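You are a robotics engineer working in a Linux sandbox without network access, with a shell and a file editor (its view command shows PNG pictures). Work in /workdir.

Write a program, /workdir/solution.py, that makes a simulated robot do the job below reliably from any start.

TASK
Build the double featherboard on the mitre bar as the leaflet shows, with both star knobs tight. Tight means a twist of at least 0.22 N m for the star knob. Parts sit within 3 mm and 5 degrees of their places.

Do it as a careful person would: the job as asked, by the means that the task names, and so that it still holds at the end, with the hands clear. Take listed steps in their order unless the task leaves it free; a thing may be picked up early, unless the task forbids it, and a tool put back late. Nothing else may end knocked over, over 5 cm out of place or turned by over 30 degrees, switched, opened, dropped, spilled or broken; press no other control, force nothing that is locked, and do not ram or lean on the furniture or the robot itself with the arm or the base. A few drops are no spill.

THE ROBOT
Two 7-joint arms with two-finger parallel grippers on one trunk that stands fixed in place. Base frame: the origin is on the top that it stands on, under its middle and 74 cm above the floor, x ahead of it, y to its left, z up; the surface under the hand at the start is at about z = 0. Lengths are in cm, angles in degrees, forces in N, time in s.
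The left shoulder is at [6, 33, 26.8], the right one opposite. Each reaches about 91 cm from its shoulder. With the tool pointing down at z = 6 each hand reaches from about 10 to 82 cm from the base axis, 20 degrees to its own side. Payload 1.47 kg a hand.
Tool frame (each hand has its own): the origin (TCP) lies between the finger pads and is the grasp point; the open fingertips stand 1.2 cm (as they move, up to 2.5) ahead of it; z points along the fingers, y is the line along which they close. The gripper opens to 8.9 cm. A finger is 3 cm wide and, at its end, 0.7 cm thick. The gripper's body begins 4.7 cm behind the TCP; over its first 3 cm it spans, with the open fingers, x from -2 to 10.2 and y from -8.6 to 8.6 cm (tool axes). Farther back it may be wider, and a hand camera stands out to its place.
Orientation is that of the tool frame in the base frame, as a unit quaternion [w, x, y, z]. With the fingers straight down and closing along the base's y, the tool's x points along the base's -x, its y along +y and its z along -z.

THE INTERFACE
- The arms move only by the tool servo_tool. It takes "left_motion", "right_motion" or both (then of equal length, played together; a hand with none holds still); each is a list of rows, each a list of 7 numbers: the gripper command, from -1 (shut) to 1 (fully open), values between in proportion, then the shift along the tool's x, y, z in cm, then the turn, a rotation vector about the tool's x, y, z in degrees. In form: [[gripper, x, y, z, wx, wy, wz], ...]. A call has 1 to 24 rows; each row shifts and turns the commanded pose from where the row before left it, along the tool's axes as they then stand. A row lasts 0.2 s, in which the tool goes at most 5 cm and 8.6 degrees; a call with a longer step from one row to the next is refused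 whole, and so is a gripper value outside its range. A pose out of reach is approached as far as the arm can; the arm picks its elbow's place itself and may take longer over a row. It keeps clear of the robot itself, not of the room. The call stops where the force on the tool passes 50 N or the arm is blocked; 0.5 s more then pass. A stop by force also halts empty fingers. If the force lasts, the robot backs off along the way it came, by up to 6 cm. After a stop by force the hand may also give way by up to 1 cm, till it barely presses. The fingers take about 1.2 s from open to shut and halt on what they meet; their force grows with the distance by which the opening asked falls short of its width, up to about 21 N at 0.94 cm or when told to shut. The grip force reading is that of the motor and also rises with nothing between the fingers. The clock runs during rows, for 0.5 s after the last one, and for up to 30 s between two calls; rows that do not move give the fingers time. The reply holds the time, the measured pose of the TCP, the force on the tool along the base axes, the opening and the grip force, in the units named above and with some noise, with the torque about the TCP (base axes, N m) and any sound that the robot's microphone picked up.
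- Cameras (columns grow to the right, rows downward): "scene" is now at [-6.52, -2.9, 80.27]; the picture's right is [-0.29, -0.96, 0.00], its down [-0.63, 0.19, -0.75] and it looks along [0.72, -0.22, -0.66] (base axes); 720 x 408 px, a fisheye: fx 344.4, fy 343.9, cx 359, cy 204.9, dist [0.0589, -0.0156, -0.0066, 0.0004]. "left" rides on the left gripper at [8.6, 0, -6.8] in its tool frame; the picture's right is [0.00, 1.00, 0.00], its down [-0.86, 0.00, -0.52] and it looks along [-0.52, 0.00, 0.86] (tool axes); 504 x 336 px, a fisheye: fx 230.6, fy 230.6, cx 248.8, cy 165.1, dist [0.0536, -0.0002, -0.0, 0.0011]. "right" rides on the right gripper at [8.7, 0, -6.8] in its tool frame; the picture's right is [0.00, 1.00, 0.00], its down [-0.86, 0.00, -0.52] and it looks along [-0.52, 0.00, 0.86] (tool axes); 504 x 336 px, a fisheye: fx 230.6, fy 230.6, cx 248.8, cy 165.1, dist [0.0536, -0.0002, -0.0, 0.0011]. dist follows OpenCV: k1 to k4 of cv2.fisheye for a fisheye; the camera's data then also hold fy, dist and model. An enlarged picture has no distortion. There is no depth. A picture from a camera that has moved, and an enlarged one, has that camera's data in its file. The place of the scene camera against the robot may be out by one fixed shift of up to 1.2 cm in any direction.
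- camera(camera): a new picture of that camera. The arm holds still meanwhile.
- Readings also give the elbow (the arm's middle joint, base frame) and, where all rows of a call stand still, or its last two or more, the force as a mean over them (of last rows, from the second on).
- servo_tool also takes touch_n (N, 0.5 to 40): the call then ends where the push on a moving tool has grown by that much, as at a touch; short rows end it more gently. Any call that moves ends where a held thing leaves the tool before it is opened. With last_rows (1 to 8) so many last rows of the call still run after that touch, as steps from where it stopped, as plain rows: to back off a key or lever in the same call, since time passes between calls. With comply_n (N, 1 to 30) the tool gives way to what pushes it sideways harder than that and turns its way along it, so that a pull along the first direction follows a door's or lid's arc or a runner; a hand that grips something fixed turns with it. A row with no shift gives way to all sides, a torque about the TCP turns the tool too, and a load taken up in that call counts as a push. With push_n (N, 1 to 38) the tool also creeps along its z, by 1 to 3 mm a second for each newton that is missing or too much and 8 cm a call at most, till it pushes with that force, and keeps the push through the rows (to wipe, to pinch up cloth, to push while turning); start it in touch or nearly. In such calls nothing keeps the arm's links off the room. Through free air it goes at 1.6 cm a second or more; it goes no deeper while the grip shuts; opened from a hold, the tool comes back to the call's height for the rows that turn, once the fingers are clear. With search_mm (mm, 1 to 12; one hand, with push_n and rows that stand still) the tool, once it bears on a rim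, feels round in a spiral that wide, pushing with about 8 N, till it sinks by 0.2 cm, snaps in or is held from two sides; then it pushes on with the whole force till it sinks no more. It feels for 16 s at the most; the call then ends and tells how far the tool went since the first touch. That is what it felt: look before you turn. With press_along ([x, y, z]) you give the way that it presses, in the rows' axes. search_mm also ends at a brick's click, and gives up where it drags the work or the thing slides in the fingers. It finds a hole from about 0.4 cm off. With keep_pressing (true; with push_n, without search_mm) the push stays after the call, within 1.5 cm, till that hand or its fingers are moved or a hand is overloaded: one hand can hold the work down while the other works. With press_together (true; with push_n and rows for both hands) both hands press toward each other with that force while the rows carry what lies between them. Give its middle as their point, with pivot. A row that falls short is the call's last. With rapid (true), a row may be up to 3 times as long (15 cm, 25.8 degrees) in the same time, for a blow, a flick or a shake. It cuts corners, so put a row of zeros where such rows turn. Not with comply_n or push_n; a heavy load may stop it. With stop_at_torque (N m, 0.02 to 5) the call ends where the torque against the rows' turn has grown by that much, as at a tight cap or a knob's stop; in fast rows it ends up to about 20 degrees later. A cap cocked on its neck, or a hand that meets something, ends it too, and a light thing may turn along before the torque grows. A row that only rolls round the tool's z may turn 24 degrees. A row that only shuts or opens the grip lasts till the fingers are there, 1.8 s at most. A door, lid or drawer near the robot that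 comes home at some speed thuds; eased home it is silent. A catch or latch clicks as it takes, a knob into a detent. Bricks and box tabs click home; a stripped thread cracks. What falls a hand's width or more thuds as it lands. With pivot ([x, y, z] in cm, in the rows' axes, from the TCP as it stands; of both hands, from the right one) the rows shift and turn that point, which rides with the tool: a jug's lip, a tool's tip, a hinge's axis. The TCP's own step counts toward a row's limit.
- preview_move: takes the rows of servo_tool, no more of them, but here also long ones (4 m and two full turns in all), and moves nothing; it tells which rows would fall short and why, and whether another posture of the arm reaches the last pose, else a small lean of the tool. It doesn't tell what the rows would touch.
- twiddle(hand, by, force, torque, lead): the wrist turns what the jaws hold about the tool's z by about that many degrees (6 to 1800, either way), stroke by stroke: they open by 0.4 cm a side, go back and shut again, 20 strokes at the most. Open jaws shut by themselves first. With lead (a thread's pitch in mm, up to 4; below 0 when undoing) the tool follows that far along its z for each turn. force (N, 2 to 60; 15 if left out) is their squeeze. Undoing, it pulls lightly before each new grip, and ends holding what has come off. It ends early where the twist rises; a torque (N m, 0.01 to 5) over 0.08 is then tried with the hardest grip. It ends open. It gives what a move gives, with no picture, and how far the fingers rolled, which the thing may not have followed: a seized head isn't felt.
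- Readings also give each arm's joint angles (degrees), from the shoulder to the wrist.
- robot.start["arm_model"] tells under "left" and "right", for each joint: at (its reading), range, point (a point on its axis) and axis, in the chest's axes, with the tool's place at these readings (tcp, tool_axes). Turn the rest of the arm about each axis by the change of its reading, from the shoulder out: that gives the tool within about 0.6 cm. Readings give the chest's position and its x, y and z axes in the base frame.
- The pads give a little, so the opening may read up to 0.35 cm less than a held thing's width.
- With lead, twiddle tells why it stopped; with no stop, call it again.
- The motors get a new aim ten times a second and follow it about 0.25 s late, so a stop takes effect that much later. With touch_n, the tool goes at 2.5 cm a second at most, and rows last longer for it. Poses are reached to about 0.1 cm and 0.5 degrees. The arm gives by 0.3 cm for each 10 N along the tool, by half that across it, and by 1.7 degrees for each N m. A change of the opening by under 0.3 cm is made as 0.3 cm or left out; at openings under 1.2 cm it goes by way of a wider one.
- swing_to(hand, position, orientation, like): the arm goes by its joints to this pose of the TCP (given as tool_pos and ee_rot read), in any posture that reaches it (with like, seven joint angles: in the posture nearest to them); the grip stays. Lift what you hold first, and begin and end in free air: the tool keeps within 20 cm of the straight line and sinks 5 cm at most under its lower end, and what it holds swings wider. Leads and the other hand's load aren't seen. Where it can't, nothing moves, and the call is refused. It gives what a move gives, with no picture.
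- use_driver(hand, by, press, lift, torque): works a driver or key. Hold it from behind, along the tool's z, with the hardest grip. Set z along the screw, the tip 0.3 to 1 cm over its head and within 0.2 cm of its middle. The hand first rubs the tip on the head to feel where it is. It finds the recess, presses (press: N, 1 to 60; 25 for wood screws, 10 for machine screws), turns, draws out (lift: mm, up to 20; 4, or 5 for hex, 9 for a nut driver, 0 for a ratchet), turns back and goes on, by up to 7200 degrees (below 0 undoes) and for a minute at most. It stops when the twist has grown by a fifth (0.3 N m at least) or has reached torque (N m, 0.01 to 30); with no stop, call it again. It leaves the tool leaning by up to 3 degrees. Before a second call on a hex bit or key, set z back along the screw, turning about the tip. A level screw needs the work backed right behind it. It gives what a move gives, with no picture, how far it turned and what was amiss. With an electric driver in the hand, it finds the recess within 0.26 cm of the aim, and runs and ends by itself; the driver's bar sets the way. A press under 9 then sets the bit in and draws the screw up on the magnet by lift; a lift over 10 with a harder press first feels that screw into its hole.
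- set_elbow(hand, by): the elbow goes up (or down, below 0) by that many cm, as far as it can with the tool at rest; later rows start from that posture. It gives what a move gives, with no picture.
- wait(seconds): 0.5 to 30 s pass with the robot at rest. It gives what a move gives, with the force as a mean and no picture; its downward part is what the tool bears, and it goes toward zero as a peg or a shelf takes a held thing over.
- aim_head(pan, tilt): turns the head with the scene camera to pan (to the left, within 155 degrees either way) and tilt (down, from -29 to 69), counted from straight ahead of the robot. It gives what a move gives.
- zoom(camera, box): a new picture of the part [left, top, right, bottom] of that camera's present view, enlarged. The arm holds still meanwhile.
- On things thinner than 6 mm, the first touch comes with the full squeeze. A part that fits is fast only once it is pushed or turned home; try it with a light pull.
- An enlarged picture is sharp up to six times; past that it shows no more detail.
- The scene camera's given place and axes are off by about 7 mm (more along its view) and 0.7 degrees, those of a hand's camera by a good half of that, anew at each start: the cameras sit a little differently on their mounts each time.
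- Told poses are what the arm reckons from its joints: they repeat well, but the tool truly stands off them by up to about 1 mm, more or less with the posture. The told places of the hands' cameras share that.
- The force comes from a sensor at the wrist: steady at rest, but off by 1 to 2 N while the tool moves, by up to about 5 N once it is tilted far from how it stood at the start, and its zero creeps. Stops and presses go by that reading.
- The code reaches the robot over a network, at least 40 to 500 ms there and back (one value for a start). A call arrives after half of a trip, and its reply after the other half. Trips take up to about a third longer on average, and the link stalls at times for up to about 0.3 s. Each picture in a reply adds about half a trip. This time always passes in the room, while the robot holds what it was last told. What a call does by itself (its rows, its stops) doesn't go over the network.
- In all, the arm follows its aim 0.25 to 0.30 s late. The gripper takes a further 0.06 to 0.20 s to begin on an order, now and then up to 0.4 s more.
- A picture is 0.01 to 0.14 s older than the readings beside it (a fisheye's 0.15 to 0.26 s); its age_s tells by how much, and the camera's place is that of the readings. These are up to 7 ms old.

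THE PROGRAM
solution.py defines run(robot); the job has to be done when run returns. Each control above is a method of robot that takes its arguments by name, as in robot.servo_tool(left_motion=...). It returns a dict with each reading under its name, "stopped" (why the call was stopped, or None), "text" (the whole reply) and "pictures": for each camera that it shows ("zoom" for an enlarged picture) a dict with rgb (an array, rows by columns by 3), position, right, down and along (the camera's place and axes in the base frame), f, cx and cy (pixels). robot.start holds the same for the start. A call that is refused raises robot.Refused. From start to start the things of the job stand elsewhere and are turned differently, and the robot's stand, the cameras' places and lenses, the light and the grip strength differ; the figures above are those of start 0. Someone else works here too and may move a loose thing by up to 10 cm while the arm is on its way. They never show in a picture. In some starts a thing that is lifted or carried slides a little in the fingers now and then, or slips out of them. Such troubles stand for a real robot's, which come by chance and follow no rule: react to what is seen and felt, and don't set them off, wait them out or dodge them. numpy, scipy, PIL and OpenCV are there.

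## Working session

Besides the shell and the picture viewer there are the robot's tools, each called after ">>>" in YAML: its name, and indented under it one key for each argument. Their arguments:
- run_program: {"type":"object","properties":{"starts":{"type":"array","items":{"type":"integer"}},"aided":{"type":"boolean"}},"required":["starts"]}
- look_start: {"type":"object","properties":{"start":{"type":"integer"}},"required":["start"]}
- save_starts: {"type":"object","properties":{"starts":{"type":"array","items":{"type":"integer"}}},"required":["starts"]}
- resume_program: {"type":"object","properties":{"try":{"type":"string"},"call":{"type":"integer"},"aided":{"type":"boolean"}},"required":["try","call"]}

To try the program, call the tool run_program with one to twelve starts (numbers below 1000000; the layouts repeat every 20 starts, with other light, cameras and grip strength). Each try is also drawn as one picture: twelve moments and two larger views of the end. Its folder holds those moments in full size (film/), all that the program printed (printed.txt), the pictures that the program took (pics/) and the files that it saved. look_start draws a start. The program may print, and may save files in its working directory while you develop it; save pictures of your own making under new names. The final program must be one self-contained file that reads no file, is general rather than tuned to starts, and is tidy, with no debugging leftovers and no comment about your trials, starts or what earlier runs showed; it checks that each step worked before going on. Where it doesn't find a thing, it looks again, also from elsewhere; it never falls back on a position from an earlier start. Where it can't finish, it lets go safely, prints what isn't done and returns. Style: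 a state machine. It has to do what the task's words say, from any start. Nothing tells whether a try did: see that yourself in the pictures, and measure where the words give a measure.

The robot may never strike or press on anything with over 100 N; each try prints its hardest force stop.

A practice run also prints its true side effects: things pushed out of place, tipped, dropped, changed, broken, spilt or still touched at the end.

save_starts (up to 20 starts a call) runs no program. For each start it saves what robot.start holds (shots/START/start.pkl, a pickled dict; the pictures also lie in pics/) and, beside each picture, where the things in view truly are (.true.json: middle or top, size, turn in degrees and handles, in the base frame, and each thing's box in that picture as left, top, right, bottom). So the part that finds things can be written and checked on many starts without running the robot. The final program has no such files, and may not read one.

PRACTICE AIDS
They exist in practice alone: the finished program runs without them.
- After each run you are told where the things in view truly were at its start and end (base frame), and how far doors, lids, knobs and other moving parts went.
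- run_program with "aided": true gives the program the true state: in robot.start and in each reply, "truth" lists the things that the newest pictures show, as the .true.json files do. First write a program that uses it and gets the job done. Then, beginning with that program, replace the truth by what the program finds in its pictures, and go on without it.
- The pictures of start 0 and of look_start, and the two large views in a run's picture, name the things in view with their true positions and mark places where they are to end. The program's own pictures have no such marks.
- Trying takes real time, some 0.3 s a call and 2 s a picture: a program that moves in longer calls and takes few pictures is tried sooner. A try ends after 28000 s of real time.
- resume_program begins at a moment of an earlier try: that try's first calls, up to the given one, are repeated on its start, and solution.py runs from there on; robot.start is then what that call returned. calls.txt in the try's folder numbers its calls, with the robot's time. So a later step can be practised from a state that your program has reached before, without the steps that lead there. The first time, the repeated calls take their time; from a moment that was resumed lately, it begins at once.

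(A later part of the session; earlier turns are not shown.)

```bash
cd /workdir; cat src/1_geometry.py src/2_shapes.py src/3_vision.py
```

```text
"""Builds the double featherboard on the mitre bar, in the order of the leaflet.

Parts are found by matching their outlines in the pictures and measured by fitting
their edges. A state machine fetches each part, lowers it over the studs, screws the
knobs tight and checks every step by sight and by feel. Lengths are in cm, angles in
degrees, forces in N; a pose is a 4 x 4 matrix in the base frame unless said otherwise.
"""
from contextlib import suppress
from dataclasses import dataclass, replace
from functools import cached_property
from itertools import product

import cv2
import numpy as np
from scipy.optimize import least_squares
from scipy.spatial.transform import Rotation

UP = np.array([0.0, 0.0, 1.0])


# ---------------------------------------------------------------- poses

def pose(position=(0, 0, 0), turn=(0, 0, 0)):
    """The pose at a position, turned by a rotation vector."""
    matrix = np.eye(4)
    matrix[:3, :3] = Rotation.from_rotvec(np.array(turn, float), degrees=True).as_matrix()
    matrix[:3, 3] = position
    return matrix


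def frame(axes, position):
    """The pose whose axes are the columns of a nearly orthonormal matrix."""
    matrix = pose(position)
    matrix[:3, :3] = Rotation.from_matrix(axes).as_matrix()
    return matrix


def level(x, y, z, yaw=0.0):
    return pose((x, y, z), (0, 0, yaw))


def pointing_down(position, yaw):
    """A tool pose with the fingers down; at yaw 0 they close along the base's y."""
    return level(*position, yaw) @ pose(turn=(0, 180, 0))


def leaning(angle):
    """Leans a tool about the line along which it closes; above zero its camera rises."""
    return pose(turn=(0, angle, 0))


def inverse(matrix):
    return np.linalg.inv(matrix)


def apply(matrix, points):
    return np.asarray(points, float) @ matrix[:3, :3].T + matrix[:3, 3]


def shifted(matrix, shift):
    return pose(shift) @ matrix


def at_height(matrix, z):
    return shifted(matrix, (0, 0, z - matrix[2, 3]))


def nudged(matrix, step):
    """The pose shifted by step[:3] and turned about its own origin by step[3:]."""
    result = pose(turn=step[3:]) @ matrix
    result[:3, 3] = matrix[:3, 3] + step[:3]
    return result


def turned_about(point, turn):
    return pose(point, turn) @ pose(np.negative(point))


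def turn_of(matrix):
    return Rotation.from_matrix(matrix[:3, :3]).as_rotvec(degrees=True)


def angle_between(a, b):
    return float(np.linalg.norm(turn_of(inverse(a) @ b)))


def yaw_of(matrix):
    return np.degrees(np.arctan2(-matrix[0, 1], matrix[1, 1]))


def tilt_of(matrix):
    return np.degrees(np.arccos(np.clip(matrix[2, 2], -1, 1)))


def wrapped(angle, period=360.0):
    return (angle + period / 2) % period - period / 2


def unit(vectors):
    return vectors / np.maximum(np.linalg.norm(vectors, axis=-1, keepdims=True), 1e-9)


def apart(a, b):
    """The level distance between the origins of two poses."""
    return float(np.hypot(*(a[:2, 3] - b[:2, 3])))


# ---------------------------------------------------------------- the kit
# A part's origin is the middle of its underside, between its holes; y runs along the
# bar and x toward the combs' teeth.

BOARD_TOP = 2.0
BAR_THICKNESS = 0.93
STUD_TOP = 8.23
STUD_TIP = BOARD_TOP + STUD_TOP
STUD_RADIUS = 0.4
STUDS = (-4.5, 4.5)


def segment(a, b, gap=0.2):
    """Points along a straight edge, each followed by the edge's direction."""
    a, b = np.array(a, float), np.array(b, float)
    count = max(1, round(np.linalg.norm(b - a) / gap))
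    share = (np.arange(count)[:, None] + 0.5) / count
    return np.hstack([a + share * (b - a), np.tile(unit(b - a), (count, 1))])


def polygon(corners, z, gap=0.2):
    return np.vstack([segment((*a, z), (*b, z), gap)
                      for a, b in zip(corners, corners[1:] + corners[:1])])


def rectangle(half_x, half_y):
    return [(-half_x, -half_y), (half_x, -half_y), (half_x, half_y), (-half_x, half_y)]


def circle(radius, z, y=0.0, count=32):
    angle = np.arange(count) * 2 * np.pi / count
    cos, sin, zero = np.cos(angle), np.sin(angle), np.zeros(count)
    return np.column_stack([radius * cos, y + radius * sin, zero + z, -sin, cos, zero])


def star_radius(angle):
    return 1.7 + 0.29 * np.cos(6 * angle)


def star(inset, z, count=96):
    """The rim of a knob's star; one of its lobes points along y."""
    angle = np.arange(count) * 2 * np.pi / count
    radius = star_radius(angle)
    points = np.column_stack([radius * np.sin(angle), radius * np.cos(angle), np.full(count, z)])
    along = unit(np.roll(points, -1, 0) - np.roll(points, 1, 0))
    return np.hstack([points - inset * np.cross(UP, along), along])


def cylinder_edges(y, radius, low, high, eye, foot=False):
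    """The two flanks of an upright cylinder as seen from eye, and the near half of its foot."""
    offset = eye[:2] - (0.0, y)
    toward = np.arctan2(offset[1], offset[0])
    spread = np.arccos(min(1.0, radius / max(np.linalg.norm(offset), 1e-9)))
    edges = []
    for angle in (toward - spread, toward + spread):
        base = (radius * np.cos(angle), y + radius * np.sin(angle))
        edges.append(segment((*base, low), (*base, high), 0.12))
    if foot:
        rim = circle(radius, low, y, 48)
        edges.append(rim[(rim[:, :2] - (0.0, y)) @ unit(offset) > radius * np.cos(spread)])
    return np.vstack(edges)


@dataclass(eq=False)
class Kind:
    """What one kind of part looks like and how it is held."""
    name: str
    height: float
    outline: list                # corners of the footprint
    top: np.ndarray              # edges that show from any side above
    face: np.ndarray             # points on the top face
    tint: tuple                  # weights on log red, green, blue: high on the part, low round it
    period: float                # turn after which it looks the same; 0 for a round part
    cylinders: tuple = ()        # y, radius, low, high and whether the foot shows
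    width: float = 0.0           # between the fingers
    grip_x: float = 0.0          # middle of the grip
    grip_z: float = 0.0          # fingertips over the underside
    rests: tuple = (0.0,)        # heights over the board at which it is laid out
    stand: tuple = ()            # outlines of what it is laid out on
    tilts: tuple = (0,)          # tilts in which it may come to rest after a fall
    reversible: bool = False     # fits either way up

    def edges(self, eye):
        top = self.top
        if eye[2] < self.height and not self.long:
            top = top[(top[:, :2] @ eye[:2] > 0) & (np.hypot(top[:, 0], top[:, 1]) > 1)]
        return np.vstack([top] + [cylinder_edges(*c[:4], eye, *c[4:]) for c in self.cylinders])

    @cached_property
    def radius(self):
        return float(np.linalg.norm(self.outline, axis=1).max())

    @property
    def long(self):
        return self.radius > 3

    @cached_property
    def hull(self):
        return np.vstack([polygon(self.outline, z, 0.4)[:, :3] for z in (0.0, self.height)])

    @cached_property
    def solid(self):
        """Points on the hull and all over the top."""
        steps = np.arange(-self.radius, self.radius, 0.5)
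        top = [(x, y, self.height) for x, y in product(steps, steps) if self.covers(x, y)]
        return np.vstack([self.hull, top])

    @cached_property
    def middle(self):
        return np.array([self.grip_x, 0.0, self.height / 2])

    @cached_property
    def surround(self):
        """Points a little outside of the footprint, at the height of the top face."""
        rim = polygon(self.outline, self.face[0, 2], 0.5)
        return rim[:, :3] + 0.9 * np.cross(rim[:, 3:], UP)

    @cached_property
    def forms(self):
        """The kind itself and, for a comb, its mirror image, which is how it looks upside down."""
        if self.period < 360:
            return [self]
        outline = [(x, -y) for x, y in self.outline[::-1]]
        return [self, replace(self, outline=outline, top=self.top * (1, -1, 1, 1, -1, 1))]

    def covers(self, x, y):
        return cv2.pointPolygonTest(np.float32(self.outline), (x, y), False) > 0

    def resembles(self, other):
        return abs(self.radius - other.radius) < 0.3

    def lowest(self, place):
        return float(apply(place, self.hull)[:, 2].min())


class Knob(Kind):
    """Its edges are rounded, so only its silhouette is crisp."""
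    HUB_RADIUS, HUB_HEIGHT, FILLET = 1.0, 1.4, 0.3

    def outside(self, points):
        """About how far the points lie outside of the knob; below zero inside."""
        x, y, z = np.moveaxis(points, -1, 0)
        radius, angle = np.hypot(x, y), np.arctan2(x, y)
        side = (radius - star_radius(angle)) / np.hypot(1, np.sin(6 * angle))
        side = np.maximum(side + self.FILLET, 0)
        top = np.maximum(z - self.height + self.FILLET, 0)
        return np.minimum(np.maximum(np.hypot(side, top) - self.FILLET, self.HUB_HEIGHT - z),
                          np.maximum(radius - self.HUB_RADIUS, np.maximum(-z, z - 2.0)))

    @cached_property
    def rims(self):
        fillet = [star(self.FILLET * (1 - np.cos(angle)), self.height - self.FILLET * (1 - np.sin(angle)))
                  for angle in np.radians((10, 35, 60, 85))]
        return np.vstack(fillet + [star(0, self.HUB_HEIGHT), circle(self.HUB_RADIUS, 0, count=48)])

    @cached_property
    def hull(self):
        return self.rims[::2, :3]

    def edges(self, eye):
        rim = star(0, 0, 384)
        facing = np.cross(rim[:, 3:], rim[:, :3] - eye)[:, 2] > 0
        flanks = [segment((x, y, self.HUB_HEIGHT), (x, y, self.height - self.FILLET), 0.15)
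                  for x, y in rim[facing != np.roll(facing, 1), :2]]
        edges = np.vstack([self.rims, cylinder_edges(0, self.HUB_RADIUS, 0, self.HUB_HEIGHT, eye), *flanks])
        steps = 4.0 * np.linspace(-1, 1, 60) * np.abs(np.linspace(-1, 1, 60))
        rays = edges[:, None, :3] + steps[:, None] * unit(edges[:, :3] - eye)[:, None]
        return edges[self.outside(rays).min(1) > -0.01]


def disc(radius):
    return [tuple(point) for point in circle(radius, 0.0, count=12)[:, :2]]


def strip(half_y, xs, z):
    return np.array([(x, y, z) for x in xs for y in np.linspace(-half_y, half_y, 24)
                     if abs(abs(y) - STUDS[1]) > 0.7])


def comb(name, tint):
    corners = [(-1.6, 8.0), (-1.6, -8.0)]
    for start in np.linspace(-8.0, 7.58, 21):
        corners += [(1.4, start), (4.0, start - 1.6), (4.0, start - 1.18), (1.4, start + 0.42)]
    teeth = polygon(corners, 1.6, 0.6)
    body = polygon([(1.4, 8.0), (-1.6, 8.0), (-1.6, -8.0), (1.4, -8.0)], 1.6, 0.12)
    top = [teeth[teeth[:, 0] > 1.39], body[body[:, 0] < 1.39]]
    top += [circle(0.465, 1.6, y, 48) for y in STUDS]
    outline = [(-1.6, -8.0), (1.4, -8.0), (4.0, -9.6), (4.0, 6.4), (1.4, 8.0), (-1.6, 8.0)]
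    return Kind(name, 1.6, outline, np.vstack(top), strip(7.5, (-1.0, 0.0, 0.9), 1.6), tint, 360,
                width=5.6, grip_x=1.2, grip_z=0.15)


BAR = Kind("mitre bar", STUD_TOP, rectangle(1.5, 10.5),
           np.vstack([polygon(rectangle(1.47, 10.47), BAR_THICKNESS - 0.04, 0.25)]
                     + [circle(0.3, STUD_TOP, y) for y in STUDS]),
           strip(10.0, (-1.0, 1.0), BAR_THICKNESS), (-2.5, 0.0, 2.5), 180,
           cylinders=tuple((y, STUD_RADIUS, 1.4, STUD_TOP - 0.2) for y in STUDS))
CRADLE = replace(BAR, height=BAR_THICKNESS, outline=rectangle(2.9, 12.0))
WALNUT = comb("walnut comb", (-0.3, -1.0, -0.3))
MAPLE = comb("maple comb", (0.0, 1.0, 1.5))
STRAP = Kind("clamp strap", 0.8, rectangle(1.2, 6.5),
             np.vstack([polygon(rectangle(1.19, 6.49), 0.8, 0.15)]
                       + [circle(0.465, 0.8, y, 40) for y in STUDS]),
             strip(6.0, (-0.7, 0.0, 0.7), 0.8), (-1.0, 0.0, 1.0), 180, width=2.4, grip_z=-0.3,
             rests=(0.8, 0.0), reversible=True,
             stand=tuple(polygon([(x, y + side) for x, y in rectangle(2.2, 0.4)], 0.0)
                         for side in (-2.6, 2.6)))
SPACER = Kind("spacer", 2.2, disc(1.3),
              np.vstack([circle(1.25, 2.2, count=64), circle(0.455, 2.2, count=40)]),
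              circle(0.85, 2.2)[:, :3], (0.0, -0.8, -0.6), 0, ((0.0, 1.3, 0.05, 2.1, True),),
              width=2.6, grip_z=0.3, stand=(circle(0.35, 1.5),), tilts=(0, 90), reversible=True)
WASHER = Kind("thick washer", 0.3, disc(1.2),
              np.vstack([circle(1.15, 0.3, count=64), circle(0.445, 0.3, count=40)]),
              circle(0.8, 0.3)[:, :3], (-2.6, 0.4, 3.4), 0, ((0.0, 1.2, 0.03, 0.25, True),),
              width=2.4, grip_z=-0.4, rests=(1.2, 0.0), stand=(circle(0.7, 0.0),), tilts=(0, 25),
              reversible=True)
KNOB = Knob("star knob", 2.78, disc(2.0), star(0.03, 2.62),
            np.vstack([circle(r, 2.78, count=16)[:, :3] for r in (0.5, 1.1)]), (2.0, -2.0, 0.0), 60,
            width=3.53, grip_z=0.7, tilts=(0, 61.5, 90, 180))


def stud_tips(covered, studs):
    """What shows of the studs over a stack of that height."""
    low = min(covered + 0.15, STUD_TOP - 0.5)
    return replace(BAR, top=np.vstack([circle(0.3, STUD_TOP, y, 48) for y in studs]),
                   cylinders=tuple((y, STUD_RADIUS - 0.01, low, STUD_TOP - 0.2) for y in studs))


@dataclass
class Step:
    """One part of the leaflet: seat is its underside over the bar's, y its place along the bar."""
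    kind: Kind
    seat: float
    y: float

    @property
    def place(self):
        return pose((0, self.y, self.seat))


def leaflet_steps():
    steps, seat = [], BAR_THICKNESS
    for kind, places in ((WALNUT, (0.0,)), (SPACER, STUDS), (MAPLE, (0.0,)), (STRAP, (0.0,)),
                         (WASHER, STUDS), (KNOB, STUDS)):
        steps += [Step(kind, seat, y) for y in places]
        seat += kind.height
    return steps


# ---------------------------------------------------------------- seeing

def sample(image, uv):
    """The image at the pixel positions uv, of shape (rows, columns, 2); zero outside."""
    return cv2.remap(image, uv.astype(np.float32), None, cv2.INTER_LINEAR)


def edge_field(image, blur, floor):
    """Per pixel, the edge's doubled angle as a vector whose length nears 1 on a clear edge."""
    smooth = cv2.GaussianBlur(image, (0, 0), blur)
    gx = cv2.Sobel(smooth, cv2.CV_32F, 1, 0, scale=0.125)
    gy = cv2.Sobel(smooth, cv2.CV_32F, 0, 1, scale=0.125)
    energy = (gx * gx + gy * gy).sum(2)
    noise = max(floor ** 2, 4.0 * float(np.percentile(energy[::3, ::3], 35)))
    return np.dstack([(gx * gx - gy * gy).sum(2), (2 * gx * gy).sum(2)]) / (energy + noise)[..., None]


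def doubled(directions):
    """The doubled angle of the normals of plane directions, as in edge_field."""
    x, y = np.moveaxis(unit(directions), -1, 0)
    return np.stack([y * y - x * x, -2 * x * y], -1)


class View:
    """A picture and the camera that took it; mount corrects the camera's told pose."""

    def __init__(self, picture, mount=np.eye(4)):
        self.picture = picture
        self.told = frame(np.array([picture[k] for k in ("right", "down", "along")]).T,
                          picture["position"])
< truncated lines 387-474 >
...oints[keep], uv[keep], (normal / scale[:, None])[keep], weight[keep]


def fit(views, kind, start, spread, reaches=(0.3, 0.15, 0.08, 0.05), mount_spread=(0,) * 6):
    """Fits a part's pose to the edges in the views.

    spread tells how far the pose may differ from start in each of its six ways (see
    nudged), mount_spread the same for the camera on its mount. Returns both corrections
    applied: the pose, and the mount's change.
    """
    spreads = np.array([*spread, *mount_spread], float)
    free = spreads > 0

    def poses(values):
        step = np.zeros(12)
        step[free] = values * spreads[free]
        return nudged(start, step[:6]), pose(step[6:9], step[9:])

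    def misses(values, pairs):
        place, change = poses(values)
        return np.concatenate([
            ((view.pixels(apply(inverse(camera @ change) @ place, points)) - uv) * normal).sum(1)
            for view, camera, (points, uv, normal, _) in zip(views, cameras, pairs)])

    cameras = [view.pose for view in views]
    values = np.zeros(free.sum())
    for reach in reaches:
        for _ in range(2):
            pairs = [nearest_edges(view, kind, poses(values)[0], reach) for view in views]
            weight = np.concatenate([pair[3] * 60 / max(len(pair[3]), 60) for pair in pairs])
            for _ in range(3):
                miss = misses(values, pairs)
                slopes = np.column_stack([(misses(values + 1e-3 * way, pairs) - miss) / 1e-3
                                          for way in np.eye(len(values))])
                trust = weight / (1 + (3 * miss / reach) ** 2) ** 2 / (0.4 * reach) ** 2
                values = values - np.linalg.solve(
                    (slopes.T * trust) @ slopes + np.eye(len(values)),
                    (slopes.T * trust) @ miss + values)
            for view, camera in zip(views, cameras):
                view.pose = camera @ poses(values)[1]
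    return poses(values)


def spot(view, kind, z, box, least=0.4):
    """Likely poses of a part that lies level at height z within box (x0, y0, x1, y1)."""
    cell = 0.14 if kind.long else 0.1
    half = int((kind.radius + 1.2) / cell)
    xs = np.arange(box[0] - half * cell, box[2] + (half + 1) * cell, cell)
    ys = np.arange(box[1] - half * cell, box[3] + (half + 1) * cell, cell)
    top = kind.face[0, 2]
    plane = np.stack([*np.meshgrid(xs, ys), np.full((len(ys), len(xs)), z + top)], -1)
    uv = view.project(plane)
    seen = cv2.erode(view.inside(uv).astype(np.uint8), np.ones((7, 7), np.uint8)) > 0
    if seen.sum() < 100:
        return []
    shrink = float(np.median(view.scale(plane[seen]))) * cell
    flat = sample(cv2.GaussianBlur(view.image, (0, 0), max(0.3, 0.4 * shrink)), uv)
    flat[~seen] = flat[seen].mean(0)
    edges = edge_field(flat, 1.0, 0.02) * seen[..., None]
    tint = flat @ np.array(kind.tint, np.float32)
    rim = kind.top[np.abs(kind.top[:, 2] - top) < 0.2]

    def stamp(points, values, turn):
        patch = np.zeros((2 * half + 1, 2 * half + 1, np.shape(values)[-1]), np.float32)
        column, row = (np.round(apply(turn, points)[:, :2] / cell).astype(int) + half).T
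        np.add.at(patch, (row, column), np.asarray(values) / len(points))
        return patch

    best = np.full((len(ys) - 2 * half, len(xs) - 2 * half), -9.0, np.float32)
    best_yaw = np.zeros_like(best)
    for yaw in np.arange(0, max(kind.period, 1), min(10.0, 20.0 / kind.radius)):
        turn = level(0, 0, 0, yaw)
        lines = stamp(rim[:, :3], doubled(apply(turn, rim[:, 3:])[:, :2]), turn)
        contrast = stamp(kind.face, [1.0], turn) - stamp(kind.surround, [1.0], turn)
        score = cv2.matchTemplate(edges, lines, cv2.TM_CCORR)
        score += 0.5 * np.clip(cv2.matchTemplate(tint, contrast, cv2.TM_CCORR), -0.6, 0.6)
        better = score > best
        best[better], best_yaw[better] = score[better], yaw
    places = []
    while len(places) < 4 and best.max() > least:
        row, column = np.unravel_index(best.argmax(), best.shape)
        places.append(level(xs[column + half], ys[row + half], z, best_yaw[row, column]))
        cv2.circle(best, (int(column), int(row)), int(1.2 / cell), -9.0, -1)
    return places


def box_round(place, margin):
    x, y = place[:2, 3]
    return x - margin, y - margin, x + margin, y + margin


def box_corners(box):
    return np.array([(x, y, BOARD_TOP + 1.0) for x in box[::2] for y in box[1::2]])


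@dataclass(eq=False)
class Sighting:
    kind: Kind
    place: np.ndarray
    match: float
    tint: float = 0.0

    @property
    def middle(self):
        return apply(self.place, self.kind.middle)

    @property
    def flat(self):
        return tilt_of(self.place) < 1

    @property
    def stand(self):
        """Outlines of what the part is laid out on, if it lies at the height for that."""
        laid_out = self.flat and abs(self.place[2, 3] - BOARD_TOP - self.kind.rests[0]) < 0.15
        return [apply(self.place, outline[:, :3]) for outline in self.kind.stand if laid_out]

    @property
    def merit(self):
        usual = 0.1 * (self.flat and not self.kind.long) + 0.06 * bool(self.stand)
        return self.match + 0.5 * min(self.tint, 1.0) + usual

    def agrees_with(self, other):
        return (self.kind is other.kind and np.linalg.norm(self.middle - other.middle) < 0.6
                and abs(tilt_of(self.place) - tilt_of(other.place)) < 10)


def seem_apart(view, one, other):
    """How far apart two parts show in a view, in cm."""
    middles = np.array([one.middle, other.middle])
    return float(np.linalg.norm(np.diff(view.project(middles), axis=0)) / view.scale(middles).mean())


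def sightings(view, kind, box, heights, slack=0.1):
    """The parts of a kind that lie in box at one of the heights, the best first.

    slack is how far their height may seem to be off in this view.
    """
    found = []
    for z in heights:
        for place in spot(view, kind, z, box):
            tint = tint_match(view, kind, place)
            if tint > 0.15:
                spread = (0.5, 0.5, slack, 0, 0, 3.0 if kind.period else 0)
                place = fit([view], kind, place, spread, (0.3, 0.15, 0.08))[0]
                found.append(Sighting(kind, place, outline_match(view, kind, place), tint))
    return sorted((one for one in found if one.match > 0.55), key=lambda one: -one.merit)


def best_fit(view, kind, place, spread, slack):
    """The best fit of a part that may stand off place by about slack, to any side."""
    places = [fit([view], kind, shifted(place, (x, y, 0)), spread, (0.15, 0.08, 0.05, 0.04))[0]
              for x, y in product(np.arange(-slack, slack + 0.1, 0.2), repeat=2)]
    return max((Sighting(kind, place, outline_match(view, kind, place)) for place in places),
               key=lambda one: one.match)


def aligned(view, kind, place, reach):
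    """The part shifted level, by up to about reach, to where its edges match best."""
    middle = apply(place, kind.middle)
    ray, scale = middle - view.pose[:3, 3], float(view.scale(middle))
    steps = np.linspace(-reach, reach, 25)
    shifts = np.stack(np.meshgrid(steps, steps), -1).reshape(-1, 2)
    _, uv, along = view.edges(kind, place)
    some = slice(None, None, max(1, len(uv) // 100))
    field = sample(view.field(place, max(reach / 17, 0.03)), uv[some] + scale * shifts[:, None])
    scores = (field * doubled(along[some])).sum(2).mean(1)
    across = view.pose[:3, :2] @ shifts[scores.argmax()]
    return Sighting(kind, shifted(place, across - ray * across[2] / ray[2]), scores.max())


def strays(view, kind, box, height, floor_under):
    """Like sightings, but for parts that have fallen to about that height and may lie tilted."""
    found = []
    eye = view.pose[:3, 3]
    for lead in spot(view, kind, height, box, least=0.3):
        tint = tint_match(view, kind, lead)
        if tint < 0.4 and height == BOARD_TOP:
            continue
        ray = apply(lead, kind.middle + kind.height / 2 * UP) - eye
        guesses = []
        for turn in resting_turns(kind, lead) if tint > 0.4 else [level(0, 0, 0, yaw_of(lead))]:
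            lying = min(floor_under(eye + ray), height) - kind.lowest(turn)
            z = height - 0.3 if height > STUD_TIP - 0.1 else lying
            middle = eye + ray * (z + apply(turn, kind.middle)[2] - eye[2]) / ray[2]
            guesses.append(aligned(view, kind, shifted(turn, middle - apply(turn, kind.middle)), 1.2))
        for guess in sorted(guesses, key=lambda guess: -guess.match)[:6]:
            place = resting_place([view], kind, guess.place, floor_under)
            if not kind.long or place[:3, 2] @ unit(ray) < -0.3:    # edge on, any straight line matches
                found.append(Sighting(kind, place, outline_match(view, kind, place), tint))
    return [one for one in found if one.match > (0.55 if one.flat and one.tint > 0.4 else 0.7)]


def resting_turns(kind, lead):
    """The ways in which a fallen part may be turned; a long one about as lead shows it."""
    if kind.long:
        return [level(0, 0, 0, yaw_of(lead)) @ pose(turn=(pitch, roll, 0))
                for pitch in (-24, -16, -8, 0, 8, 16, 24) for roll in range(-45, 46, 15)]
    return [level(0, 0, 0, yaw) @ pose(turn=(0, tilt, 0)) for tilt in kind.tilts
            for yaw in np.arange(0, 360 if tilt % 180 else max(kind.period, 1), 15)]


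def distinct(view, found):
    """The best of each group of sightings that show the same thing."""
    best = []
    for one in sorted(found, key=lambda one: -one.merit):
        if all(seem_apart(view, one, other) > min(one.kind.radius, other.kind.radius, 4.0)
               for other in best):
            best.append(one)
    return best


def likeliest(found, place):
    """Of the sightings that are about as good as the best, the one nearest to place."""
    best = max(one.merit for one in found)
    return min((one for one in found if one.merit > best - 0.15), key=lambda one: apart(one.place, place))


def zoom_box(lens, camera, points):
    """The part of a camera's wide view that holds the points; lens is any such view."""
    uv = lens.pixels(apply(inverse(camera), points))
    size = np.array(lens.picture["rgb"].shape[1::-1])
    low = np.clip(uv.min(0), 0, size - 30)
    high = np.clip(uv.max(0), low + 30, size)
    return [int(value) for value in (*low, *high)]


def mount_from(views, bars):
    """The camera mount's correction and the bar's pose that agree best with single-view fits."""
    def poses(values):
        return pose(values[:3], values[3:6]), level(*values[6:8], BOARD_TOP, values[8])

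    def misses(values):
        mount, bar = poses(values)
        return np.concatenate([0.05 * values[:6]] + [
            (apply(inverse(view.told @ mount) @ bar, BAR.hull[::8])
             - apply(inverse(view.pose) @ seen, BAR.hull[::8])).ravel()
            for view, seen in zip(views, bars)])

    start = [0] * 6 + [*bars[0][:2, 3], yaw_of(bars[0])]
    return poses(least_squares(misses, start, loss="soft_l1", f_scale=0.05).x)


def resting_heights(kind, place, floor_under):
    """The heights at which a part may lie level about there: on what is below, or as it was laid out."""
    middle = apply(place, kind.middle)
    floors = {floor_under(middle + (x, y, 0)) for x, y in product((-1.5, 0, 1.5), repeat=2)}
    return floors | {BOARD_TOP + kind.rests[0]} if floor_under(middle) == BOARD_TOP else floors


def resting_place(views, kind, guess, floor_under):
    """A loose part's pose; if it is nearly level and at a usual height, the last view settles it."""
    spin = 2.0 if kind.period else 0
    sway = 1.0 if tilt_of(guess) < 1 else 4.0
    free = fit(views, kind, guess, (0.3, 0.3, 0.3, sway, sway, max(spin, sway - 1)))[0]
    rest = min(resting_heights(kind, free, floor_under), key=lambda z: abs(z - free[2, 3]))
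    if tilt_of(free) > (1.5 if kind.long else 10) or abs(free[2, 3] - rest) > 0.35:
        return free
    flat = level(*free[:2, 3], rest, yaw_of(free))
    return fit(views[-1:], kind, flat, (0.2, 0.2, 0, 0, 0, spin), (0.2, 0.1, 0.05))[0]


def close_place(far, near, part, floor_under):
    """Where a part lies that was sighted in the far view, which tells its height and tilt poorly."""
    kind, eye = part.kind, far.pose[:3, 3]
    turn = level(0, 0, 0, yaw_of(part.place))
    guesses = [part]
    for z in resting_heights(kind, part.place, floor_under):
        middle = eye + (part.middle - eye) * (z + kind.middle[2] - eye[2]) / (part.middle[2] - eye[2])
        guess = Sighting(kind, shifted(turn, middle - apply(turn, kind.middle)), 0.0)
        if abs(middle[2] - part.middle[2]) < 2.0 and not guess.agrees_with(part):
            guesses.append(guess)
    places = [resting_place([far, near], kind, guess.place, floor_under) for guess in guesses]
    return max((Sighting(kind, place, outline_match(near, kind, place)) for place in places),
               key=lambda one: one.merit)


def fitted_place(view, kind, place, slack):
    """How a part shows that should be at this place on the stack; a knob may be turned and higher."""
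    if kind is KNOB:
        guesses = [aligned(view, kind, place @ level(0, 0, z, yaw), max(slack, 0.25))
                   for z in (0, 0.25, 0.5, 0.75) for yaw in range(0, 60, 5)]
        place = max(guesses, key=lambda guess: guess.match).place
        slack = 0.0
    return best_fit(view, kind, place, (0.08, 0.08, 0.05, 0, 0, 2 if kind.period else 0), slack)


def held_place(view, kind, grip, way, slack):
    """Where a part sits in the fingers, though it may have swung from grip or slid along way.

    All poses are in the tool's frame here. One view does not tell depth well, so the part
    may have shifted along the tool's x by about slack only.
    """
    edges = kind.edges(apply(inverse(grip), view.pose[:3, 3]))
    edges = edges[::max(1, len(edges) // 150)]
    field = view.field(grip, 0.03)
    slides = np.outer(sorted(np.arange(-2.0, 2.01, 0.04), key=abs), way)
    to_camera = inverse(view.pose)
    guesses = []
    for swing in (0, -2, 2, -4, 4, -7, 7, -10, 10, -14, 14, -20, 20, -28, 28):
        swung = turned_about(apply(grip, kind.middle), (0, swing, 0)) @ grip
        local = apply(to_camera, apply(swung, edges[:, :3])[None] + slides[:, None])
        uv = view.pixels(local)
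        along = view.pixels(local + 0.01 * edges[:, 3:] @ (to_camera @ swung)[:3, :3].T) - uv
        score = (sample(field, uv) * doubled(along)).sum(2).mean(1)
        guesses.append((score.max(), shifted(swung, slides[score.argmax()])))
    starts = [grip] + [start for _, start in sorted(guesses, key=lambda guess: -guess[0])[:3]]
    spread = (slack, 0.1, 0.1, 1.0, 1.0, 1.0 if kind.period else 0)
    places = [fit([view], kind, start, spread, (0.12, 0.07, 0.04))[0] for start in starts]
    matches = [outline_match(view, kind, place) for place in places]
    best = 0 if matches[0] > max(matches) - 0.06 else int(np.argmax(matches))
    return Sighting(kind, places[best], matches[best])
```

```bash
cd /workdir; sed -n 25,125p src/3_vision.py; cat src/4_arm.py
```

```text
    """A picture and the camera that took it; mount corrects the camera's told pose."""

    def __init__(self, picture, mount=np.eye(4)):
        self.picture = picture
        self.told = frame(np.array([picture[k] for k in ("right", "down", "along")]).T,
                          picture["position"])
        self.pose = self.told @ mount
        self.fields = {}

    @cached_property
    def image(self):
        return np.log(self.picture["rgb"].astype(np.float32) + 15.0)

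    @cached_property
    def smooth(self):
        return cv2.GaussianBlur(self.image, (0, 0), 0.9)

    def field(self, place, slack):
        """The edge field, blurred so that it forgives a miss of about slack at that place."""
        blur = max(1.3, round(2 * slack * float(self.scale(place[:3, 3]))) / 2)
        if blur not in self.fields:
            self.fields[blur] = edge_field(self.image, blur, 0.0104 / blur)
        return self.fields[blur]

    def pixels(self, local):
        """Where points, given in the camera's axes, show in the picture."""
        p = self.picture
        if "dist" in p:
            radius = np.maximum(np.hypot(local[..., 0], local[..., 1]), 1e-9)
            angle = np.minimum(np.arctan2(radius, local[..., 2]), 1.5)
            scale = angle * np.polyval([*p["dist"][::-1], 1.0], angle ** 2) / radius
        else:
            scale = 1.0 / np.maximum(local[..., 2], 1e-3)
        return local[..., :2] * scale[..., None] * (p["f"], p.get("fy", p["f"])) + (p["cx"], p["cy"])

    def project(self, points):
        return self.pixels(apply(inverse(self.pose), points))

    def inside(self, uv, margin=3.0):
        size = np.array(self.picture["rgb"].shape[1::-1])
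        return np.all((uv >= margin) & (uv <= size - 1 - margin), axis=-1)

    def scale(self, points):
        """Pixels per cm at these points."""
        return self.picture["f"] / np.linalg.norm(points - self.pose[:3, 3], axis=-1)

    def edges(self, kind, place):
        """A part's edges from here: points of the part, their pixels and their directions."""
        edges = kind.edges(apply(inverse(place), self.pose[:3, 3]))
        uv = self.project(apply(place, edges[:, :3]))
        along = self.project(apply(place, edges[:, :3] + 0.01 * edges[:, 3:])) - uv
        return edges[:, :3], uv, unit(along)


def outline_match(view, kind, place):
    """How well the picture's edges run along those of a part at this place, up to 1."""
    _, uv, along = view.edges(kind, place)
    seen = max(view.inside(uv).sum(), 0.7 * len(uv))
    return float((sample(view.field(place, 0.04), uv[None])[0] * doubled(along)).sum() / seen)


def tint_match(view, kind, place):
    """How far a part's face stands out from its surround in its own colour, about 1 if clearly."""
    tints = []
    for points in (kind.face, kind.surround):
        uv = view.project(apply(place, points))
        uv = uv[view.inside(uv)]
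        if len(uv) < 5:
            return 0.0
        tints.append(np.median(sample(view.smooth, uv[None])[0] @ kind.tint))
    return float(tints[0] - tints[1])


def nearest_edges(view, kind, place, reach):
    """Pairs the part's edges with the picture's within reach: points, pixels, normals, weights."""
    points, uv, along = view.edges(kind, place)
    scale = view.scale(apply(place, points))
    normal = along[:, ::-1] * (1, -1)
    span = max(2.5, reach * float(scale.mean()))
    offsets = np.arange(-np.ceil(span) - 1, np.ceil(span) + 1.25, 0.5)
    line = uv[:, None] + offsets[:, None] * normal[:, None]
    profile = sum(sample(view.smooth, line + side * along[:, None]) for side in (-1.5, 0.0, 1.5))
    slope = np.linalg.norm(profile[:, 2:] - profile[:, :-2], axis=2) / 3
    before, middle, after = slope[:, :-2], slope[:, 1:-1], slope[:, 2:]
    offsets = offsets[2:-2]
    merit = np.sqrt(middle) * np.exp(-1.5 * (offsets / span) ** 2)
    merit *= (middle >= before) & (middle > after)
    best = np.arange(len(uv)), merit.argmax(1)
    bend = np.minimum(before[best] - 2 * middle[best] + after[best], -1e-9)
    found = offsets[best[1]] + 0.25 * np.clip((before[best] - after[best]) / bend, -1, 1)
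    uv = uv + found[:, None] * normal
    weight = np.clip((sample(view.field(place, 0), uv[None])[0] * doubled(along)).sum(1), 0, 1) ** 2
    keep = view.inside(uv, span + 2) & (merit[best] > 0) & (weight > 0.05)
    return points[keep], uv[keep], (normal / scale[:, None])[keep], weight[keep]


def fit(views, kind, start, spread, reaches=(0.3, 0.15, 0.08, 0.05), mount_spread=(0,) * 6):
    """Fits a part's pose to the edges in the views.

    spread tells how far the pose may differ from start in each of its six ways (see
    nudged), mount_spread the same for the camera on its mount. Returns both corrections
# ---------------------------------------------------------------- the arms

TRAVEL_Z = 20.0
CLEAR_Z = 15.0      # with the TCP this high, the fingers are over everything on the board
FULL_OPENING = 8.88
WRIST_LENGTH = 30.0
ELBOW_LIMIT = 26.0
SIDE_ROOM = 47.5    # farther from the bar's middle, an elbow may meet whatever stands beside the board
JOINT_MARGINS = np.array([8, 8, 8, 5, 8, 8, 8])


class Setback(Exception):
    """A step did not work out; the state machine looks again and retries."""


def leans(tool):
    """Whether a tool leans so far that the elbow wanders in straight moves."""
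    return tilt_of(tool) < 150


def fingertips(opening):
    """How far the fingertips stand ahead of the TCP."""
    return float(np.interp(opening, (0, 2.4, 3.6, 4.4, 5.6, 7.1, 8.9),
                           (2.38, 2.47, 2.40, 2.33, 2.12, 1.80, 1.18)))


def finger_corners(tool, opening):
    return apply(tool, [(x, y * (opening / 2 + 0.7), fingertips(opening))
                        for x in (-1.5, 1.5) for y in (-1, 1)])


def hand_clearance(tool, opening, obstacles):
    """The least distance between the gripper and the points in obstacles."""
    tip, half = fingertips(opening), opening / 2
    boxes = (((-1.5, half, tip - 1.6), (1.5, half + 0.8, tip)),
             ((-1.5, half, tip - 4.0), (1.5, half + 1.8, tip - 1.6)),
             ((-1.5, half, -4.7), (1.5, half + 4.2, tip - 4.0)),
             ((-2.5, 0.0, -12.0), (2.5, 8.6, -4.7)),
             ((-5.5, 0.0, -30.0), (5.5, 6.0, -10.0)),
             ((6.5, 0.0, -12.0), (10.4, 2.0, -4.7)))
    points = apply(inverse(tool), obstacles)
    points[:, 1] = np.abs(points[:, 1])
    gaps = [np.maximum(low - points, points - high) for low, high in boxes]
    return min(float((np.linalg.norm(np.maximum(gap, 0), axis=1) + np.minimum(gap.max(1), 0)).min())
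               for gap in gaps)


class Arm:
    """One arm with its gripper and camera. aim follows the pose that it was last sent to."""

    def __init__(self, robot, side):
        self.robot, self.side = robot, side
        self.outward = 1.0 if side == "left" else -1.0
        self.reading = robot.start
        self.model = robot.start["arm_model"][side]
        self.chest = frame(np.array(robot.start["chest axes"]).T, robot.start["chest position"])
        self.lens = View(robot.start["pictures"][side])
        self.camera = inverse(self.tool) @ self.lens.told
        self.mount = np.eye(4)
        self.aim = self.tool
        self.command = 1.0
        self.still = False
        self.bumps = 0
        self.bar = None

    def value(self, name):
        return np.array(self.reading[f"{self.side}_{name}"], float)

    @property
    def tool(self):
        w, x, y, z = self.value("ee_rot")
        return frame(Rotation.from_quat([x, y, z, w]).as_matrix(), self.value("tool_pos"))

    @property
    def opening(self):
        return float(self.value("gripper_width"))

    def holds(self, kind):
        return self.command < -0.9 and -0.4 < self.opening - kind.width < (0.6 if kind is KNOB else 0.2)

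    def loaded(self):
        """Whether anything at all is between the shut fingers."""
        if self.command > -0.9:
            return False
        self.rest(3)    # ends at once if the part has just left the fingers
        self.rest(5)
        return self.opening > 0.2

    def call(self, control, **arguments):
        self.still = False
        self.reading = getattr(self.robot, control)(**arguments)
        self.bumps += "blocked" in (self.reading["stopped"] or "")
        return self.reading["stopped"]

    def servo(self, rows, **options):
        rows = [[self.command, *map(float, row)] for row in rows]
        return self.call("servo_tool", **{f"{self.side}_motion": rows}, **options)

    def rest(self, rows=2):
        self.servo(np.zeros((rows, 6)))
        self.still = True

    def jaws(self, opening):
        command = float(np.clip(2 * opening / FULL_OPENING - 1, -1, 1))
        if command != self.command or abs(self.opening - opening) > 0.4:
            self.command = command
            self.rest(1)

    def twiddle(self, **arguments):
        stopped = self.call("twiddle", hand=self.side, **arguments)
        self.aim = self.tool
        self.command = -1.0 if self.value("finger_force") > 5 else 2 * self.opening / FULL_OPENING - 1
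        return stopped

    def move(self, target, speed=15.0, **options):
        """Goes to target in a straight line; returns why it stopped short, if it did."""
        start = self.aim
        shift, turn = target[:3, 3] - start[:3, 3], turn_of(inverse(start) @ target)
        count = int(np.ceil(max(np.linalg.norm(shift) / (0.2 * speed), np.linalg.norm(turn) / 8, 1)))
        rows = [np.r_[shift @ (start @ pose(turn=turn * i / count))[:3, :3], turn] / count
                for i in range(count)]
        wary = (leans(start) or leans(target)) and not options
        stage = int(np.clip(15 / speed, 1, 3)) if wary else 24
        for first in range(0, count, stage):
            elbow_limit = max(self.elbow_out() + 0.2, SIDE_ROOM)
            stopped = self.servo(rows[first:first + stage], **options)
            if wary and self.elbow_out() > elbow_limit:
                stopped = "the elbow wanders too far out"
            if stopped:
                share = (self.tool[:3, 3] - start[:3, 3]) @ shift / max(shift @ shift, 1e-6)
                self.aim = shifted(start, share * shift) @ pose(turn=np.clip(share, 0, 1) * turn)
                self.follow_tool(0.0)
                return stopped
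        self.aim = target
        self.follow_tool(0.0 if options else 0.25)
        return None

    def elbow_out(self):
        """How far the elbow stands to its own side of the bar's middle."""
        return self.outward * (self.value("elbow")[1] - (0.0 if self.bar is None else self.bar[1, 3]))

    def follow_tool(self, gain):
        """Keeps aim true: it follows the readings slowly, and at once if they are far off."""
        step = np.r_[self.tool[:3, 3] - self.aim[:3, 3], turn_of(self.tool @ inverse(self.aim))]
        lost = np.linalg.norm(step[:3]) > 0.6 or np.linalg.norm(step[3:]) > 2.0
        self.aim = nudged(self.aim, step * (1.0 if lost else gain))

    def go(self, target, speed=15.0):
        """A move through free air."""
        stopped = self.move(target, speed)
        if stopped or np.linalg.norm(self.tool[:3, 3] - target[:3, 3]) > 0.6:
            raise Setback(f"the {self.side} arm fell short: {stopped or 'out of reach'}")

    def way_to(self, target):
        """Poses that lead to target, about the vertical the way round that the wrist allows."""
        change = wrapped(yaw_of(target) - yaw_of(self.aim))
        if abs(self.value("joint angles")[6] + self.outward * change) > 165:
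            change -= 360 * np.sign(change)
        turns = np.linspace(0, change, 2 + int(abs(change) / 170))[1:-1]
        return [nudged(self.aim, (0, 0, 0, 0, 0, turn)) for turn in turns] + [target]

    def rise(self, z, speed=12.0):
        if self.aim[2, 3] < z - 0.1:
            self.move(at_height(self.aim, z), speed)

    def chain(self, angles):
        """The tool's pose and the elbow's position at these joint angles."""
        model, links = self.model, [self.chest]
        for point, axis, change in zip(model["point"], model["axis"], angles - np.array(model["at"])):
            links.append(links[-1] @ turned_about(point, np.multiply(axis, change)))
        return (links[7] @ frame(np.array(model["tool_axes"]).T, model["tcp"]),
                apply(links[3], model["point"][3]))

    def posture(self, target):
        """Joint angles for target with the elbow up and inboard, or None if out of reach."""
        def misses(angles):
            tool, elbow = self.chain(angles)
            return np.r_[tool[:3, 3] - target[:3, 3], turn_of(inverse(tool) @ target),
                         0.1 * max(0.0, self.outward * elbow[1] - ELBOW_LIMIT),
                         0.002 * angles[2] + 0.1 * max(0.0, angles[2] - 45)]

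        reach = target[:3, 3] - apply(self.chest, self.model["point"][0])
        bearing = -self.outward * np.degrees(np.arctan2(reach[1], reach[0]))
        roll = wrapped(bearing + self.outward * yaw_of(target) + 180)
        limits = np.array(self.model["range"]) + JOINT_MARGINS[:, None] * (1, -1)
        start = np.clip([bearing, 0, 10, 130, 0, 55, roll], limits[:, 0] + 1, limits[:, 1] - 1)
        result = least_squares(misses, start, bounds=limits.T, ftol=1e-4, max_nfev=40)
        easy = result.fun[6] < 0.8 and 45 < result.x[3] < (160 if leans(target) else 180)
        return result.x if easy and np.abs(result.fun[:6]).max() < 0.2 else None

    def facing(self, point, opening):
        """The pose in which the hand points level toward the other, its fingertips at point."""
        return pointing_down(point, 90 * self.outward) @ leaning(90) @ pose((0, 0, -fingertips(opening)))

    def reaches(self, target):
        return all(self.posture(at) is not None for at in (target, at_height(target, TRAVEL_Z)))

    def swing(self, target):
        """Goes to target by the joints, with the elbow kept inboard; tells whether there was a way."""
        angles = self.posture(target)
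        if angles is None:
            return False
        x, y, z, w = Rotation.from_matrix(target[:3, :3]).as_quat()
        try:
            stopped = self.call("swing_to", hand=self.side, position=target[:3, 3].tolist(),
                                orientation=[w, x, y, z], like=angles.tolist())
        except self.robot.Refused:
            return False
        self.aim = self.tool if stopped else target
        self.follow_tool(0.25)
        if stopped:
            raise Setback(f"the {self.side} arm's swing was stopped: {stopped}")
        return True

    def detour(self, target):
        """Goes to target by way of upright poses; in a straight line where there is no swing."""
        if self.posture(target) is None:
            raise Setback(f"the {self.side} arm does not reach there")
        upright = [pointing_down(end[:3, 3], yaw_of(end)) for end in (self.aim, target) if leans(end)]
        for stop in upright + [target]:
            for waypoint in () if self.swing(stop) else self.way_to(stop):
                self.go(waypoint, 10.0)

    def travel(self, target):
        """Takes the hand up, over and down to target."""
        way = np.linalg.norm(target[:3, 3] - self.aim[:3, 3])
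        turn = angle_between(self.aim, target)
        if way < 6 and turn < 20 and min(target[2, 3], self.aim[2, 3]) > CLEAR_Z:
            if way > 0.3 or turn > 1:
                self.go(target)
            return
        self.rise(TRAVEL_Z)
        if self.aim[2, 3] < CLEAR_Z:
            raise Setback(f"the {self.side} hand does not get clear of the board")
        over = at_height(target, max(TRAVEL_Z, target[2, 3]))
        if not self.swing(over):
            self.detour(over)
        if target[2, 3] < TRAVEL_Z:
            self.go(target)

    def look(self, points, margin=0.5):
        """An enlarged picture of the points and what lies within margin of them."""
        if not self.still:
            self.rest()
        around = np.vstack([np.eye(3), -np.eye(3)]) * margin
        points = (np.asarray(points)[:, None] + around).reshape(-1, 3)
        camera = self.tool @ self.camera    # placed by the same readings that the arm moves by
        picture = self.robot.zoom(camera=self.side, box=zoom_box(self.lens, camera @ self.mount, points))
        return View({**picture["pictures"]["zoom"], "position": camera[:3, 3]}, self.mount)


class Head:
    """The scene camera."""

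    def __init__(self, robot):
        self.robot = robot
        self.mount = np.eye(4)
        self.lens = None

    def turn(self, pan, tilt):
        self.robot.aim_head(pan=pan, tilt=tilt)
        self.lens = View(self.robot.camera(camera="scene")["pictures"]["scene"])

    def look(self, box):
        frame_box = zoom_box(self.lens, self.lens.told @ self.mount, box_corners(box))
        return View(self.robot.zoom(camera="scene", box=frame_box)["pictures"]["zoom"], self.mount)
```

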